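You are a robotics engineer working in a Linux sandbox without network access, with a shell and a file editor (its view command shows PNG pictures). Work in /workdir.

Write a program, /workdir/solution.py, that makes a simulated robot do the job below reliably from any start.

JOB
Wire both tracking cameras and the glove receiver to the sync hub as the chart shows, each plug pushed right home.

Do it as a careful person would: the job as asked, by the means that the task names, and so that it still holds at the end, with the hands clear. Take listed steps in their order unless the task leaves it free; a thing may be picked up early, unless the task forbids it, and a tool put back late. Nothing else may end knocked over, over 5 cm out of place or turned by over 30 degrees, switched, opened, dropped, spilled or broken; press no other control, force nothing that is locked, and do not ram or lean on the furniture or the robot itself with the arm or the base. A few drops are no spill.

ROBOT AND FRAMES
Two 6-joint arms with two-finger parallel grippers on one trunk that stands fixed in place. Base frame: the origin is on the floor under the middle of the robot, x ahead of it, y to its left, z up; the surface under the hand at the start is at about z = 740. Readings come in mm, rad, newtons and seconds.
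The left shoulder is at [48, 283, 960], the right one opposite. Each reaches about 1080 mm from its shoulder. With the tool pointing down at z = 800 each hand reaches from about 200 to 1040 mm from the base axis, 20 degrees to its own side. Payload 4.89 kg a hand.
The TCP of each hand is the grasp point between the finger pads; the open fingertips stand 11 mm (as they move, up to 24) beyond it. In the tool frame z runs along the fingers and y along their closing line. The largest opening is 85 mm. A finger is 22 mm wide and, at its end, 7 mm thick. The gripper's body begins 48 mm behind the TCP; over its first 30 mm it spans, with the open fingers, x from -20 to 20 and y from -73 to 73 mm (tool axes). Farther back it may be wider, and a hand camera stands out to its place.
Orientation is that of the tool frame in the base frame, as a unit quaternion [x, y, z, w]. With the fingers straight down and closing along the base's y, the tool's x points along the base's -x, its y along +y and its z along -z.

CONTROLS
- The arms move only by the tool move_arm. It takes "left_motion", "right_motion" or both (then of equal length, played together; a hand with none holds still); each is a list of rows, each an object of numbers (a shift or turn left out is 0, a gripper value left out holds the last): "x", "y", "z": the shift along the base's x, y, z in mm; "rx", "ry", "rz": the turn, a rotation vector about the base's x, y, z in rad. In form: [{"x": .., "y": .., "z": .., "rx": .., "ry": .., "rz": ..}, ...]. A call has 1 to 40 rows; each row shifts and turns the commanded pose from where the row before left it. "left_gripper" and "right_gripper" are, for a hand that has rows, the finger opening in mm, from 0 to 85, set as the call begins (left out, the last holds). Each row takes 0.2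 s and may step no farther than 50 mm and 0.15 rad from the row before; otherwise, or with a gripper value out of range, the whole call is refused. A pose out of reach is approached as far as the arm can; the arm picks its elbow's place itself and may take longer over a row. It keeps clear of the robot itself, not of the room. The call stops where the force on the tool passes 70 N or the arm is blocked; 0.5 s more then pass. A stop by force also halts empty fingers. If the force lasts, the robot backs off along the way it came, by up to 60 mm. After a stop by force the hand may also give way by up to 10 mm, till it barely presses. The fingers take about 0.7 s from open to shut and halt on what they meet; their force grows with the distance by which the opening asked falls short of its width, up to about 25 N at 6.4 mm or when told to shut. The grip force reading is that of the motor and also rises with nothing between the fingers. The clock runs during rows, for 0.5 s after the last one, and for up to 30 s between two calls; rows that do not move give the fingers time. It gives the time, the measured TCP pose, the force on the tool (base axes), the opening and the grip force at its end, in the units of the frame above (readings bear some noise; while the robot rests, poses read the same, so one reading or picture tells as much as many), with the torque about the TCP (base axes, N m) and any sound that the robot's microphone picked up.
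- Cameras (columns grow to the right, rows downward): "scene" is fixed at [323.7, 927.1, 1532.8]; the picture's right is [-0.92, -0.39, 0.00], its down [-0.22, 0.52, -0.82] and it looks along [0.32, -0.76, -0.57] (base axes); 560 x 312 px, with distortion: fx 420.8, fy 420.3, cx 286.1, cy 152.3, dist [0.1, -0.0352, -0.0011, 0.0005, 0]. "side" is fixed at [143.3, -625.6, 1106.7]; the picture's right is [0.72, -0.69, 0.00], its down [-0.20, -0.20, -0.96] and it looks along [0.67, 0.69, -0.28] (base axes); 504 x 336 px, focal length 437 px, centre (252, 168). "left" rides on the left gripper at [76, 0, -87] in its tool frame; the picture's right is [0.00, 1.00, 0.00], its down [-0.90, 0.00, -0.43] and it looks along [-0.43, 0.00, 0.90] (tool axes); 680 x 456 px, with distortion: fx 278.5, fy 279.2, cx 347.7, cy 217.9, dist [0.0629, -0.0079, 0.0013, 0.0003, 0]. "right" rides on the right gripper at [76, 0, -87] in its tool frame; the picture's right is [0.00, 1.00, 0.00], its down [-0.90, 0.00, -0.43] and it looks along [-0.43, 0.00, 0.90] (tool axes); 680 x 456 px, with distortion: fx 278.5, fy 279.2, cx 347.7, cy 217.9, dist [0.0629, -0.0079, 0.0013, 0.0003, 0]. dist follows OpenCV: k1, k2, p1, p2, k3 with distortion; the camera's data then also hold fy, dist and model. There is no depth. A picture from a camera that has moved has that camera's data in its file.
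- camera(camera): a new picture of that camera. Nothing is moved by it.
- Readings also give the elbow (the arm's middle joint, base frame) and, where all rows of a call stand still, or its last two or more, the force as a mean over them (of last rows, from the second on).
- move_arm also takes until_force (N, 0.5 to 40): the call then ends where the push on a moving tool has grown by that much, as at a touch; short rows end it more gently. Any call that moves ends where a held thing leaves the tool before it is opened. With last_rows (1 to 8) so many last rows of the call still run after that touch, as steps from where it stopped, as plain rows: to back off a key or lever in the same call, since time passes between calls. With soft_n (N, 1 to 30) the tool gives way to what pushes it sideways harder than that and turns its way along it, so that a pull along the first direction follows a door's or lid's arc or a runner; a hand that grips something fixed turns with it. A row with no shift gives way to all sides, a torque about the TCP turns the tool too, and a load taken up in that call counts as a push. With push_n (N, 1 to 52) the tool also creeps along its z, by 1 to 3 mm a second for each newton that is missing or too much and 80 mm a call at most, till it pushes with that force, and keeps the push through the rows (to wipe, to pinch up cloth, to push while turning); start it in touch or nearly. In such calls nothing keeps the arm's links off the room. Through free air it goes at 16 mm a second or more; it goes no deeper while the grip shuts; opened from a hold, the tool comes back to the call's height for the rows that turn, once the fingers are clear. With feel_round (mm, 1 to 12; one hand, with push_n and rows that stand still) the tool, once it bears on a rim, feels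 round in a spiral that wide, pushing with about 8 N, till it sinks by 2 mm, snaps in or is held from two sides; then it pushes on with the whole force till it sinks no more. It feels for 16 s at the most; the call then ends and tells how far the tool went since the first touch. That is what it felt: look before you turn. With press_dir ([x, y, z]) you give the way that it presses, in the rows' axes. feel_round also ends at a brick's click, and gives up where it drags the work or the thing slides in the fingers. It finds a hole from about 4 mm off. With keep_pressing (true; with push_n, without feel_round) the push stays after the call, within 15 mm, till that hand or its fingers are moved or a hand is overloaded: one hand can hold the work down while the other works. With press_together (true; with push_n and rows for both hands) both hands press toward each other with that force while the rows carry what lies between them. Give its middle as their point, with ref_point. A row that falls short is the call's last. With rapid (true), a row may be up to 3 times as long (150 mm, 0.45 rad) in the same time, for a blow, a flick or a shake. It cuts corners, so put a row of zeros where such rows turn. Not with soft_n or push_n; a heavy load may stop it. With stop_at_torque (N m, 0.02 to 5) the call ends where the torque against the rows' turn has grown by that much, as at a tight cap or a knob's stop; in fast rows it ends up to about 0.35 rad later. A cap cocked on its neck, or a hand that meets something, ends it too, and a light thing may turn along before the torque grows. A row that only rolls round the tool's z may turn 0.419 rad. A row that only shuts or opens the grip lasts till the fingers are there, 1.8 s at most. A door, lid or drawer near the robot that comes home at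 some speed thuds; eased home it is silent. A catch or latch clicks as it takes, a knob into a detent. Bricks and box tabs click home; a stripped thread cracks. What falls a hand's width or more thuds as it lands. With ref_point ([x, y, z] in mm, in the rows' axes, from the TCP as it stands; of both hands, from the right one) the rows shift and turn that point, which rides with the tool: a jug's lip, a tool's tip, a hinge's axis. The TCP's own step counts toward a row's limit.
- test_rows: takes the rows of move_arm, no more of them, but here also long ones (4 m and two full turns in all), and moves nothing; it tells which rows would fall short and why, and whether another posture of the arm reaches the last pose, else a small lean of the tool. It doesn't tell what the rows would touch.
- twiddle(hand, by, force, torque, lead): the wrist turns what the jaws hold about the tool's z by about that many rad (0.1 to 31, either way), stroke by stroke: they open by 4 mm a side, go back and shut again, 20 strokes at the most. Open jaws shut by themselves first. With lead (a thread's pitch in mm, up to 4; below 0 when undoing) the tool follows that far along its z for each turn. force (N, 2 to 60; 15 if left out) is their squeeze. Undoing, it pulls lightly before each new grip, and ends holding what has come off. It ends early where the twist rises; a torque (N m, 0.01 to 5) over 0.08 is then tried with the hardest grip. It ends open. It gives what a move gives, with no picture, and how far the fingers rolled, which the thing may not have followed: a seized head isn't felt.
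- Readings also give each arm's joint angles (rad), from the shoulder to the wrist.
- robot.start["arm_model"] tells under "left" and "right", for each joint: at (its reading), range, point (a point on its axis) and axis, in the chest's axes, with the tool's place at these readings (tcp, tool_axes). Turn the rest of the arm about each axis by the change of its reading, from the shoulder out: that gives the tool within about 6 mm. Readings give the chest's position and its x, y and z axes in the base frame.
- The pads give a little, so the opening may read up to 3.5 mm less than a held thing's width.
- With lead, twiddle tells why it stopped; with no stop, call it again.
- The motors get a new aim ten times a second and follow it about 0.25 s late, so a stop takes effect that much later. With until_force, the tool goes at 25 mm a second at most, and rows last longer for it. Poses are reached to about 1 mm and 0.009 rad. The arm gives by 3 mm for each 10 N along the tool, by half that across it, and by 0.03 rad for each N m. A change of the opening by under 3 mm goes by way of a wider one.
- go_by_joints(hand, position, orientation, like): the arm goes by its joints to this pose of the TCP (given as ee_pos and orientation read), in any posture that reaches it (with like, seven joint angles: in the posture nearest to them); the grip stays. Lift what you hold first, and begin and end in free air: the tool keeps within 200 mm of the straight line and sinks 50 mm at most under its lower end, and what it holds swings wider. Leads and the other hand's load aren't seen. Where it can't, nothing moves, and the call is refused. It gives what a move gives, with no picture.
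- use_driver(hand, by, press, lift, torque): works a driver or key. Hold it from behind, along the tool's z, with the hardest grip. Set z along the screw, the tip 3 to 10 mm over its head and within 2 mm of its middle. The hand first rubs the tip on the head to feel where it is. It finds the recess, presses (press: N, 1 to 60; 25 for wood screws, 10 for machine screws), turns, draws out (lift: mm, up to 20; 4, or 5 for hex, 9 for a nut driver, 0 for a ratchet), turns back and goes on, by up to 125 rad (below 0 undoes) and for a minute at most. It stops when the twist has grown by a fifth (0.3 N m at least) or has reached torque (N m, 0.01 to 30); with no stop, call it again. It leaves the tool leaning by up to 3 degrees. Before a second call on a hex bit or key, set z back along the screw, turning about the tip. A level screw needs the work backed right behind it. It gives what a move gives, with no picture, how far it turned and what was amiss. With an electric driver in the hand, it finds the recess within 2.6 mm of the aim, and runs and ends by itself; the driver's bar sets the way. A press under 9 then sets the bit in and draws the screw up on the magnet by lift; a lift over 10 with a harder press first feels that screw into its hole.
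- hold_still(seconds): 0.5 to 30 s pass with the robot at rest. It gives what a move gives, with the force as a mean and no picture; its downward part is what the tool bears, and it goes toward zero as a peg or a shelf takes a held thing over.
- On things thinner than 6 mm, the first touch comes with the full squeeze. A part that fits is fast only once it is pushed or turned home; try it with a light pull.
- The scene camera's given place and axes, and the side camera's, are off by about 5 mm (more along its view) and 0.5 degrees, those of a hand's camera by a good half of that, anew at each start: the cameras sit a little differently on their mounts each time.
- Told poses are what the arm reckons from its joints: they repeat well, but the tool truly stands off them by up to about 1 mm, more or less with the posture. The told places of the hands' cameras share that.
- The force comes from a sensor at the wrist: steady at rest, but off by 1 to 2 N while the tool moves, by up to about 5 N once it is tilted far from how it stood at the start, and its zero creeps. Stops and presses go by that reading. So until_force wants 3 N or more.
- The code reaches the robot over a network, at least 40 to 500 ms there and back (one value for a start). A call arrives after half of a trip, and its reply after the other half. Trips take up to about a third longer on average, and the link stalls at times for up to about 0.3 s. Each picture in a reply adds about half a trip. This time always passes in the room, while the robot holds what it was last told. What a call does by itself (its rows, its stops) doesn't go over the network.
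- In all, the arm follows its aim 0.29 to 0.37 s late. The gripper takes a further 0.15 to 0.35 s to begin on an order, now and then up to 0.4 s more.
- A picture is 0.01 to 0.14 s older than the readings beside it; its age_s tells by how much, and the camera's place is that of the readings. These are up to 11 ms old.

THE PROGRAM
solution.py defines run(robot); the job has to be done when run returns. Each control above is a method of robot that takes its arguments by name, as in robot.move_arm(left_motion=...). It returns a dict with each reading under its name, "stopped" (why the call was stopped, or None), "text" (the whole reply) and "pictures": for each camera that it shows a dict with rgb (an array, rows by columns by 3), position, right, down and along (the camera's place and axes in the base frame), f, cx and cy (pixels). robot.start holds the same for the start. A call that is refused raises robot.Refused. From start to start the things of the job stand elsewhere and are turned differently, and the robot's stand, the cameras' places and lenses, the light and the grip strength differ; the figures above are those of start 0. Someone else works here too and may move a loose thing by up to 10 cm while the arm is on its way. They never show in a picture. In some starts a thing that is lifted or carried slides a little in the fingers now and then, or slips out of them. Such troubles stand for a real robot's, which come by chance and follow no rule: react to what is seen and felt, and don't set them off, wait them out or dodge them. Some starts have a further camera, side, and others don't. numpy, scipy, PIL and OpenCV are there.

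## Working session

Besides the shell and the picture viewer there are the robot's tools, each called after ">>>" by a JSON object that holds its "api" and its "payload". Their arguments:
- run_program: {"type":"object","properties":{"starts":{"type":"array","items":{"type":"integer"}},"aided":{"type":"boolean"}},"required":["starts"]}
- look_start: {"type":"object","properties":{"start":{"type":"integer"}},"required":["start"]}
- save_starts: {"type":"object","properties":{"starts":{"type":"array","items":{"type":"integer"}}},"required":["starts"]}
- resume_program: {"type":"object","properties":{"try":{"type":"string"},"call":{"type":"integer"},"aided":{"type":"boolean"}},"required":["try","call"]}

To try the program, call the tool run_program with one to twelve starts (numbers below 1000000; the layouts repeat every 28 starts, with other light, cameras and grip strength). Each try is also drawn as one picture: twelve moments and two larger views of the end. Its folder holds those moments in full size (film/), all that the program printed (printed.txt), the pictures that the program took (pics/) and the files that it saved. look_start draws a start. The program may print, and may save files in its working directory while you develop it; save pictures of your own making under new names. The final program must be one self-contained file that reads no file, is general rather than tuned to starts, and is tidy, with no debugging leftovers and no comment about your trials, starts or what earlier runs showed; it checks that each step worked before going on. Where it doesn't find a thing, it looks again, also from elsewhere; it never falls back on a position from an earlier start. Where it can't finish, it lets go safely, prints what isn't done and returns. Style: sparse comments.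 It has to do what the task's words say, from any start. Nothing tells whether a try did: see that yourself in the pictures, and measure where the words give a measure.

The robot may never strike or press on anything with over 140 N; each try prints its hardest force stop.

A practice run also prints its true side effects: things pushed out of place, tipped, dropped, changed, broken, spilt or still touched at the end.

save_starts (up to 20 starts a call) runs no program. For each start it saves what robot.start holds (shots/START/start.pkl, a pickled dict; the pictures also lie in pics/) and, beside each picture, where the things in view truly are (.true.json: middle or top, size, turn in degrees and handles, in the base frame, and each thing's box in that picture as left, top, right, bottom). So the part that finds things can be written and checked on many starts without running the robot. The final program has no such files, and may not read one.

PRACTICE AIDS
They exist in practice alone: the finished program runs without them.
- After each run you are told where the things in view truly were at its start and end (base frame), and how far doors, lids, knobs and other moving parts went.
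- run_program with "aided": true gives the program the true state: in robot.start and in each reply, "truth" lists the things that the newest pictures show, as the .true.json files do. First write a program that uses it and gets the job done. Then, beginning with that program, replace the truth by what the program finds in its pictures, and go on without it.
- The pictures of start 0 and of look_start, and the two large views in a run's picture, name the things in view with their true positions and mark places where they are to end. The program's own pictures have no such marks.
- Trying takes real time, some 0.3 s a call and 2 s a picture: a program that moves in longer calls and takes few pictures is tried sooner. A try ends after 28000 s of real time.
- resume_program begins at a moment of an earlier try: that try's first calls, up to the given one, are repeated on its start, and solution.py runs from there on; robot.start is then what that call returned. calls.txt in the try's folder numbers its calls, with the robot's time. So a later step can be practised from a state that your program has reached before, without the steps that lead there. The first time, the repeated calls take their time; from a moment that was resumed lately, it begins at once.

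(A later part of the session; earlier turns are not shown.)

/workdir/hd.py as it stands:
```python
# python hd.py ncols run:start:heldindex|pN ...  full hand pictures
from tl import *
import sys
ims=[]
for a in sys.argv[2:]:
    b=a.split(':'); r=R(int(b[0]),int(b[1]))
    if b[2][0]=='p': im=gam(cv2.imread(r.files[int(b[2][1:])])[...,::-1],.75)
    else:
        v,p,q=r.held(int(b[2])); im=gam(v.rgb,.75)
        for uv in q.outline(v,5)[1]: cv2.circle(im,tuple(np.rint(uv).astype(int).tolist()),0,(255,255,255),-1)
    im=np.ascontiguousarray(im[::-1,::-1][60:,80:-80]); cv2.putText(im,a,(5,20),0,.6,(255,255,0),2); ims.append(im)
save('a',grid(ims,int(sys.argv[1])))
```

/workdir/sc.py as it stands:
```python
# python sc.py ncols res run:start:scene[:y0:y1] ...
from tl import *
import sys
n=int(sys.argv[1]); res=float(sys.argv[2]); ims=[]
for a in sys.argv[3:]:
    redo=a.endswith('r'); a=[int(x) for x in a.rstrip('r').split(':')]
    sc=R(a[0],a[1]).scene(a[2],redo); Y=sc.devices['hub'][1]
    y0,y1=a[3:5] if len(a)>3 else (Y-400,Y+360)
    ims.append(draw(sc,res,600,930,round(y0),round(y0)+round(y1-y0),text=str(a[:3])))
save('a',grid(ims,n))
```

```bash
cd /workdir && sed -n '/SCENE 15/,/SCENE 17/p' runs/007_start12/log.txt | cut -c1-190
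```

```text
[426 1113s] SCENE 15 plugs 14 unpaired 0 gaps [ 0.15 -0.19 -0.2  -0.36 -0.03 -0.16 -0.14 -0.18 -0.02 -0.3  -0.2  -0.4  -0.57]
[426 1113s] STEP yellow [809.67 -41.81 750.9 ] 37 ('hub', 4) ('r', 3.6, 25, ([[ 0.82, 14.  ,  9.99],  [ 0.82, -0.  ,  9.99],  [-3.2 , -0.  , -3.84]]), ([-2., -0.]))
[428 1119s]   fit 55 (205, 'right') d [-0.54 -0.06 -0.  ] [-0.06  0.02 -0.56] in tool [-0.77  0.21 68.39] 1.0
[429 1125s]    mv r [809.4 -41.7 770.8] [-0.35  0.41 -0.1 ] F [ 0.3 -0.2  0.1] w 24.8 
[430 1126s]   fit 56 (206, 'right') d [0. 0. 0.] [0. 0. 0.] in tool [-2.49 -0.18 19.94] 1.0
[431 1129s]    mv r [809.5 -41.6 771.2] [0.1 0.1 0.4] F [0.36 0.09 0.07] w 15.3 
[432 1130s]   fit 57 (207, 'right') d [7.15 0.99 0.08] [-0.1  -0.58  0.61] in tool [-9.53  0.99 20.6 ] 0.81
[433 1137s]    mv r [808.  -43.6 817. ] [ 0.1  -0.8  -0.35] F [ 0.15 -0.42 -0.69] w 15.3 
[434 1148s]    mv r [853.   -1.5 790.1] [-0.27  0.33  0.49] F [-0.88 -0.2   0.77] w 15.3 
[435 1149s]   fit 58 (208, 'right') d [ 0.14 -0.12  0.02] [ 0.   -0.13  0.57] in tool [-9.67  0.87 20.6 ] 0.8
[436 1154s]    mv r [859.3  -1.9 788.9] [-3.32  0.2  -0.58] F [-10.69  -1.82   1.22] w 15.3 
[436 1154s] entered 1.18 9.81 side [ 1.18  0.21 -0.58] [-9.81 -1.62  0.45]
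[436 1154s] MISS
[437 1157s]    mv r [853.6  -1.9 789.4] [ 0.48  0.21 -0.08] F [-0.73 -0.31  0.75] w 15.3 
[438 1158s]   fit 59 (209, 'right') d [ 0.03 -0.04  0.01] [ 0.05 -0.11 -0.15] in tool [-9.7   0.83 20.59] 0.8
[439 1161s]    mv r [859.4  -1.9 789.1] [-3.19  0.04 -0.31] F [-11.69  -2.46   1.9 ] w 15.3 
[439 1161s] entered 1.31 10.96 side [ 1.31  0.04 -0.31] [-10.96  -2.15   1.15]
[439 1161s] MISS
[440 1164s]    mv r [852.6  -2.1 789.3] [-0.49 -0.15 -0.11] F [-0.3   0.2   1.06] w 15.3 
[441 1165s]   fit 60 (210, 'right') d [-0.07 -0.01  0.01] [ 0.05 -0.11 -0.06] in tool [-9.63  0.82 20.57] 0.76
[442 1169s]    mv r [859.6  -1.6 787.5] [-3.06  0.3  -0.35] F [-10.43  -2.01   1.81] w 15.3 
[442 1169s] entered 1.44 10.13 side [ 1.44  0.3  -0.35] [-10.13  -2.21   0.75]
[442 1169s] MISS
[443 1172s]    mv r [852.9  -1.7 787.5] [-0.26  0.21 -0.35] F [-0.8  -0.36  1.1 ] w 15.3 
[444 1173s]   fit 61 (211, 'right') d [ 0.01 -0.02  0.01] [ 0.04 -0.09 -0.  ] in tool [-9.64  0.8  20.56] 0.78
[445 1177s]    mv r [859.4  -1.3 791. ] [-3.25  0.58  0.21] F [-11.55  -1.48   1.12] w 15.3 
[445 1177s] entered 1.25 10.75 side [1.25 0.58 0.21] [-10.75  -1.12   0.02]
[445 1177s] MISS
[446 1180s]    mv r [853.2  -2.1 791. ] [ 0.05 -0.21  0.21] F [-0.69 -0.38  1.31] w 15.3 
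[447 1181s]   fit 62 (212, 'right') d [-0.06 -0.    0.01] [ 0.01 -0.09  0.03] in tool [-9.58  0.8  20.55] 0.78
[448 1185s]    mv r [859.4   0.  789.6] [-3.31  0.39  0.37] F [-11.66  -2.91   1.94] w 15.3 
[448 1185s] entered 1.19 10.97 side [1.19 0.4  0.37] [-10.97  -2.53   0.63]
[448 1185s] MISS
[449 1188s]    mv r [852.7  -0.2 789.5] [-0.51  0.2   0.27] F [-0.39 -0.28  1.29] w 15.3 
[450 1189s]   fit 63 (213, 'right') d [-0.03  0.02  0.01] [ 0.05 -0.1  -0.14] in tool [-9.56  0.82 20.53] 0.77
[451 1194s]    mv r [859.4  -2.6 788.9] [-3.34  0.74 -0.27] F [-14.32  -1.95   1.97] w 14.8 
[451 1194s] entered 1.16 13.93 side [ 1.16  0.74 -0.27] [-13.93  -1.67   0.68]
[451 1194s] MISS
[452 1196s]    mv r [853.8  -3.1 788.8] [ 0.56  0.24 -0.37] F [-0.67 -0.16  0.57] w 14.8 
[453 1197s]   fit 64 (214, 'right') d [-0.03 -0.04  0.01] [ 0.03 -0.1  -0.06] in tool [-9.53  0.77 20.52] 0.77
[454 1203s]    mv r [861.4  -1.3 784.9] [-1.37  0.46 -1.2 ] F [-3.09  1.07 -1.53] w 14.8 
[454 1203s] entered 3.13 2.42 side [ 3.13  0.47 -1.2 ] [-2.42  1.23 -2.1 ]
[455 1208s]    mv r [868.3  -0.6 785.9] [-8.73  1.15 -0.2 ] F [-29.17  -3.29   4.07] w 14.8 
[456 1210s]    mv r [868.1  -1.1 785.6] [-1.2   0.66 -0.5 ] F [-3.3  2.9 -1.4] w 14.8 
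[456 1210s] NOSNAP ('hub', 4)
[457 1212s]    mv r [868.1  -1.1 785.9] [-1.2   0.66 -0.2 ] F [-0.85  0.44  0.82] w 20.9 
[458 1214s]    mv r [864.4  -1.8 889.9] [ 0.44 -0.7  -0.1 ] F [-0.6 -0.4  0.8] w 20.9 
[470 1234s] SCENE 16 plugs 14 unpaired 0 gaps [ 0.21 -0.12  0.12 -0.21  0.21 -0.02  4.77  0.11  0.24  0.07 -0.06  0.06 -0.27 -0.37]
[470 1234s] PUSH HOME ('hub', 4) 4.77
[472 1241s]   fit 65 (223, 'right') d [-0.36 -0.1  -0.04] [ 0.12  0.1  -0.12] in tool [-1.46 -0.4  54.6 ] 1.0
[473 1243s]    mv r [873.8  -1.8 789.3] [-0.17  0.    0.12] F [-0.9  0.4  1.3] w 21.1 
[474 1245s]    mv r [873.8  -2.1 789.4] [ 0.  -0.3  0.1] F [-1.28 -0.91  1.26] w 15.3 
[475 1246s]   fit 66 (224, 'right') d [-1.09  0.74 -0.05] [ 0.08  0.28 -0.17] in tool [-1.54  0.74 19.65] 0.98
[476 1250s]    mv r [879.3  -1.9 789.7] [-5.21  0.19  0.3 ] F [-19.08  -5.42   3.54] w 15.3 ['heard: snap']
[477 1252s]    mv r [879.2  -2.  789.5] [-1.1  0.1  0.1] F [-6.1 -3.8  1.6] w 15.3 
[478 1254s]    mv r [879.1  -2.  789.5] [-1.2  0.1  0.1] F [-1.05 -0.46  0.84] w 22.0 
[479 1255s]    mv r [875.8  -2.4 889.7] [ 1.23 -0.2  -0.3 ] F [-0.6  0.4  0.6] w 22.0 
[491 1275s] SCENE 17 plugs 14 unpaired 0 gaps [ 0.18 -0.23 -0.14 -0.27  0.03  0.01  0.04  0.15  0.14 -0.12  0.04  0.22 -0.1  -0.23]
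```

```bash
cd /workdir && python hd.py 3 7:12:56 7:12:57 7:12:58 7:12:64 7:12:66 7:12:54
```

```text
(no output)
```

View /workdir/v/a.png

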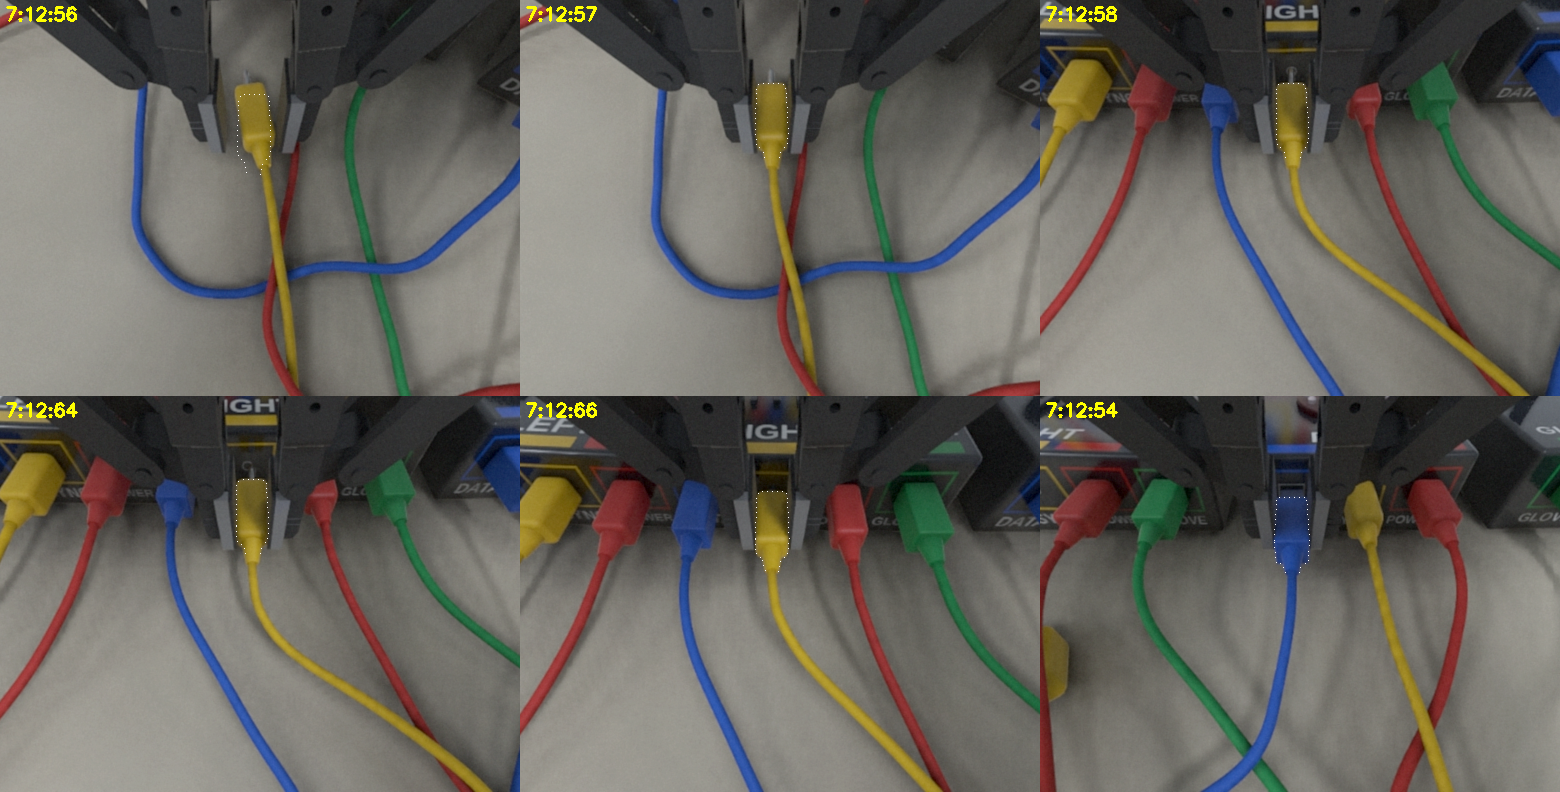

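```bash
cd /workdir && grep -B9 -A8 SLID runs/007_start8/log.txt | cut -c1-190; cat runs/007_start*/log.txt | grep -o "\['[^]]*\]$" | sed -E 's/[0-9.]+/N/g' | sort | uniq -c | sort -rn | head -20; grep -h entered runs/007_start*/log.txt | sed -E 's/.*side \[ *([-0-9.]+) +([-0-9.]+) +([-0-9.]+) *\].*/\1 \2 \3/' | python -c "
import sys,numpy as np
a=np.array([l.split() for l in sys.stdin],float);print(len(a),np.percentile(a,[0,2,10,50,90,98,100],axis=0))"
```

```text
[387 1077s] SCENE 13 plugs 14 unpaired 0 gaps [0.62 0.87 0.99 0.98 0.65 0.84 0.97 1.27 0.7  0.54 0.75 0.21]
[387 1077s] STEP green [ 828.93 -281.04  747.5 ] -54 ('glove receiver', 0) ('r', 0.1, 25, ([[-2.  , -0.  , -4.58]]), ([-2., -0.]))
[389 1084s]   fit 49 (183, 'right') d [ 0.59 -0.46 -0.02] [-0.01  0.05 -0.31] in tool [-4.28  0.37 72.73] 0.92
[390 1086s]    mv r [ 825.9 -277.5  767.5] [-0.39 -0.39  0.4 ] F [0.2 0.3 0.2] w 24.8 
[391 1087s]   fit 50 (184, 'right') d [0. 0. 0.] [0. 0. 0.] in tool [-3.46  0.37 19.93] 0.92
[392 1089s]    mv r [ 825.9 -277.5  767.4] [ 0.   0.  -0.1] F [0.23 0.55 0.14] w 15.1 
[393 1090s]   fit 51 (185, 'right') d [ 1.34  0.69 -0.07] [ 0.01  0.41 -0.21] in tool [-3.69  0.69 20.01] 0.92
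[394 1094s]    mv r [ 824.4 -275.9  815. ] [-0.31 -0.01  0.09] F [-0.36  0.46 -0.82] w 15.1 
[395 1100s]    mv r [ 863.5 -286.7  789.7] [-0.01 -0.35  0.27] F [-0.37  0.58 -0.25] w 15.1 
[396 1102s] SLID
[396 1102s]   fit 52 (186, 'right') d [ 0.64 -0.01  0.23] [ 0.14  0.47 -0.17] in tool [-4.36  0.67 19.87] 0.94
[397 1105s]    mv r [ 871.3 -285.9  789.9] [-1.11  0.1   0.41] F [-5.34 -0.69  1.02] w 15.1 
[397 1105s] entered 3.39 4.97 side [3.39 0.11 0.41] [-4.97 -1.27  1.27]
[398 1108s]    mv r [ 878.2 -286.4  790.1] [-3.01 -0.41  0.61] F [-11.8   -0.83   2.04] w 15.1 ['heard: snap']
[399 1109s]    mv r [ 878.7 -286.3  789.8] [-5.01 -0.32  0.31] F [-20.04  -1.65   4.15] w 15.1 
[400 1110s]    mv r [ 878.5 -286.4  789.6] [-1.2  -0.41  0.11] F [-6.8 -1.3  1.3] w 15.1 
[400 1110s] SNAP ('glove receiver', 0)
[401 1112s]    mv r [ 878.5 -286.4  789.7] [-1.2  -0.41  0.21] F [-0.59  0.46 -0.06] w 22.0 
    142 ['heard: snap']
     14 ['right hand out of reach, approached as far as the arm can: row N (row N: joint N at its end (N is at the shoul']
      4 ['stopped in row N (right hand): the force on the tool changed by as much as was asked; the commanded pose now ']
      1 ['stopped in row N (left hand): the force on the tool changed by as much as was asked; the commanded pose now l']
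148 [[ 1.16   -1.38   -1.3   ]
 [ 1.2464 -0.6218 -0.6162]
 [ 2.591  -0.416  -0.459 ]
 [ 3.56   -0.02   -0.105 ]
 [ 4.283   0.4     0.19  ]
 [ 4.5506  0.5806  0.4304]
 [ 4.8     0.74    1.33  ]]
```

```bash
cd /workdir && grep "out of reach" runs/007_start*/log.txt | cut -c1-250; python sc.py 2 0.9 7:9:17 7:20:18 7:4:20 7:12:17
```

```text
runs/007_start20/log.txt:[99 221s]    mv l [824.7 485.4 954.6] [ 0.06  0.24 -0.4 ] F [ 0.2  0.2 -0.6] w 84.8 ['right hand out of reach, approached as far as the arm can: row 4 (row 4: joint 3 at its end (1 is at the shoul']
runs/007_start20/log.txt:[99 221s]    mv r [821.5  44.4 954.2] [-3.14 -0.76 -0.8 ] F [-0.1 -0.1 -0.3] w 85.1 ['right hand out of reach, approached as far as the arm can: row 4 (row 4: joint 3 at its end (1 is at the shoul']
runs/007_start20/log.txt:[325 909s]    mv l [807.  523.1 973.1] [-43.54  -5.42   0.17] F [0.  0.2 0.8] w 84.8 ['right hand out of reach, approached as far as the arm can: row 3 (row 3: joint 3 at its end (1 is at the shoul']
runs/007_start20/log.txt:[325 909s]    mv r [791.4  81.2 972.3] [-59.14  -7.32  -0.63] F [ 0.1 -0.3 -0.2] w 85.1 ['right hand out of reach, approached as far as the arm can: row 3 (row 3: joint 3 at its end (1 is at the shoul']
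runs/007_start20/log.txt:[352 1005s]    mv l [806.8 523.6 972.8] [-43.74  -4.92  -0.13] F [-0.1  0.5  0.1] w 85.1 ['right hand out of reach, approached as far as the arm can: row 3 (row 3: joint 3 at its end (1 is at the shoul']
runs/007_start20/log.txt:[352 1005s]    mv r [791.2  81.  972.7] [-59.34  -7.52  -0.23] F [0.1 0.2 0. ] w 84.8 ['right hand out of reach, approached as far as the arm can: row 3 (row 3: joint 3 at its end (1 is at the shoul']
runs/007_start20/log.txt:[369 1086s]    mv l [850.2 528.8 973. ] [-0.34  0.28  0.07] F [-0.6  0.5  0.3] w 85.1 ['right hand out of reach, approached as far as the arm can: row 6 (row 6: joint 3 at its end (1 is at the shoul']
runs/007_start20/log.txt:[369 1086s]    mv r [856.3   9.5 948.8] [  5.76 -79.02 -24.13] F [ 0.  -0.1  0.3] w 85.1 ['right hand out of reach, approached as far as the arm can: row 6 (row 6: joint 3 at its end (1 is at the shoul']
runs/007_start20/log.txt:[405 1193s]    mv l [807.3 523.1 972.5] [-43.24  -5.42  -0.43] F [0.3 0.2 0. ] w 85.1 ['right hand out of reach, approached as far as the arm can: row 3 (row 3: joint 3 at its end (1 is at the shoul']
runs/007_start20/log.txt:[405 1193s]    mv r [792.5  81.4 971.7] [-58.04  -7.12  -1.23] F [-0.6 -1.1 -0.8] w 85.1 ['right hand out of reach, approached as far as the arm can: row 3 (row 3: joint 3 at its end (1 is at the shoul']
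runs/007_start8/log.txt:[295 820s]    mv l [850.3 429.5 972.8] [-0.15  0.41 -0.13] F [ 0.2 -0.5 -0.2] w 85.1 ['right hand out of reach, approached as far as the arm can: row 4 (row 4: joint 3 at its end (1 is at the shoul']
runs/007_start8/log.txt:[295 820s]    mv r [848.3 -13.  970.9] [-2.15 -2.09 -2.03] F [-0.1  0.2 -0.4] w 84.8 ['right hand out of reach, approached as far as the arm can: row 4 (row 4: joint 3 at its end (1 is at the shoul']
runs/007_start8/log.txt:[430 1186s]    mv l [849.7 428.9 971.7] [-0.75 -0.19 -1.23] F [0.1 0.  0. ] w 85.1 ['right hand out of reach, approached as far as the arm can: row 5 (row 5: joint 3 at its end (1 is at the shoul']
runs/007_start8/log.txt:[430 1186s]    mv r [850.4 -16.3 970.3] [-0.05 -5.39 -2.63] F [ 0.1  0.7 -0.5] w 85.1 ['right hand out of reach, approached as far as the arm can: row 5 (row 5: joint 3 at its end (1 is at the shoul']
```

View /workdir/v/a.png

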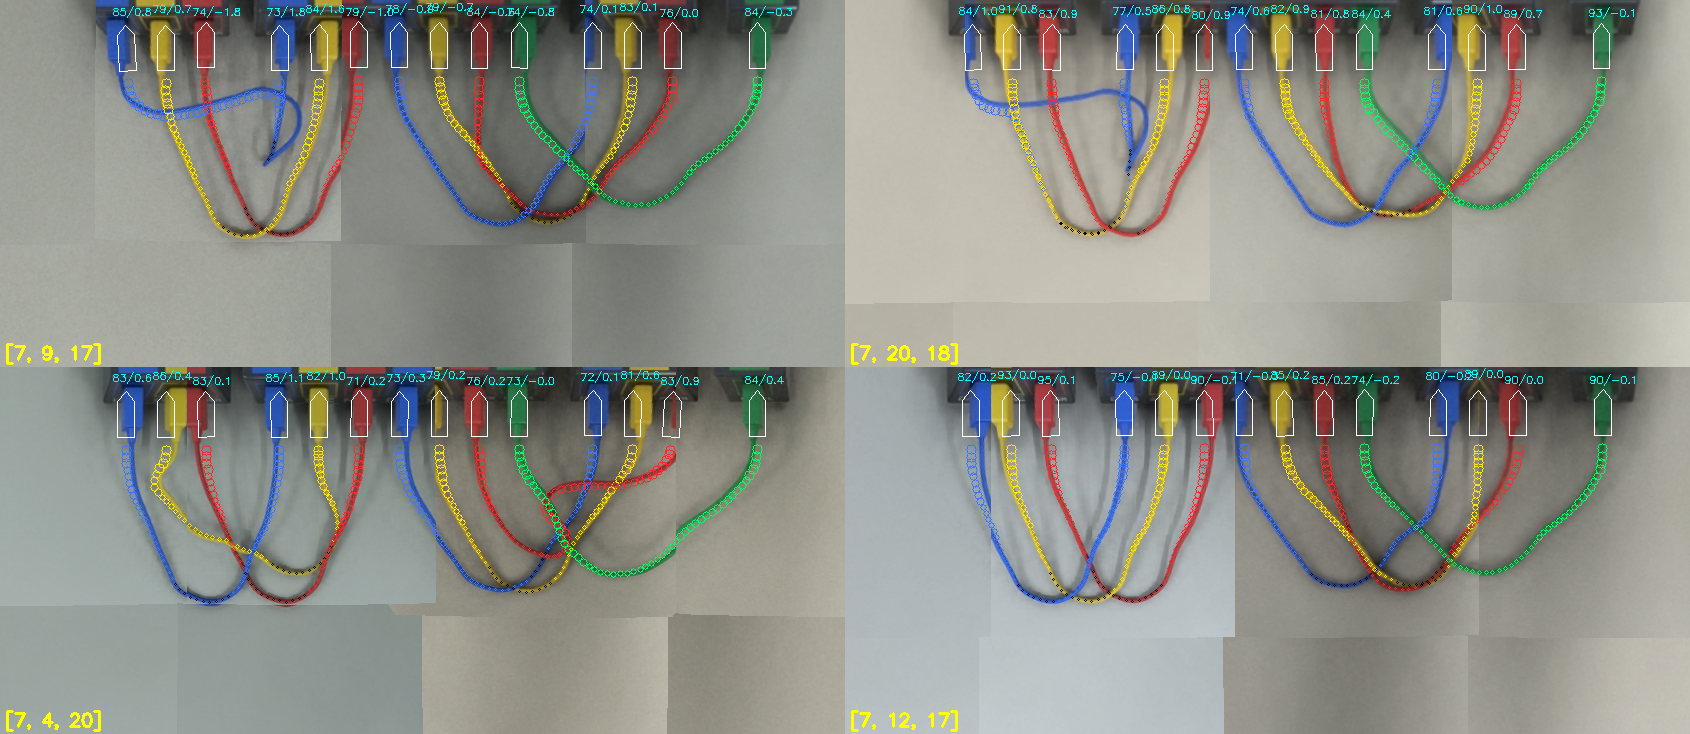

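```bash
cd /workdir && python sc.py 4 0.9 7:9:0:100:480 7:9:4:100:480 7:9:14:100:480 7:9:15:100:480 7:20:0:200:580 7:20:13:200:580 7:20:16:200:580 7:20:17:200:580
```

```text
(no output)
```

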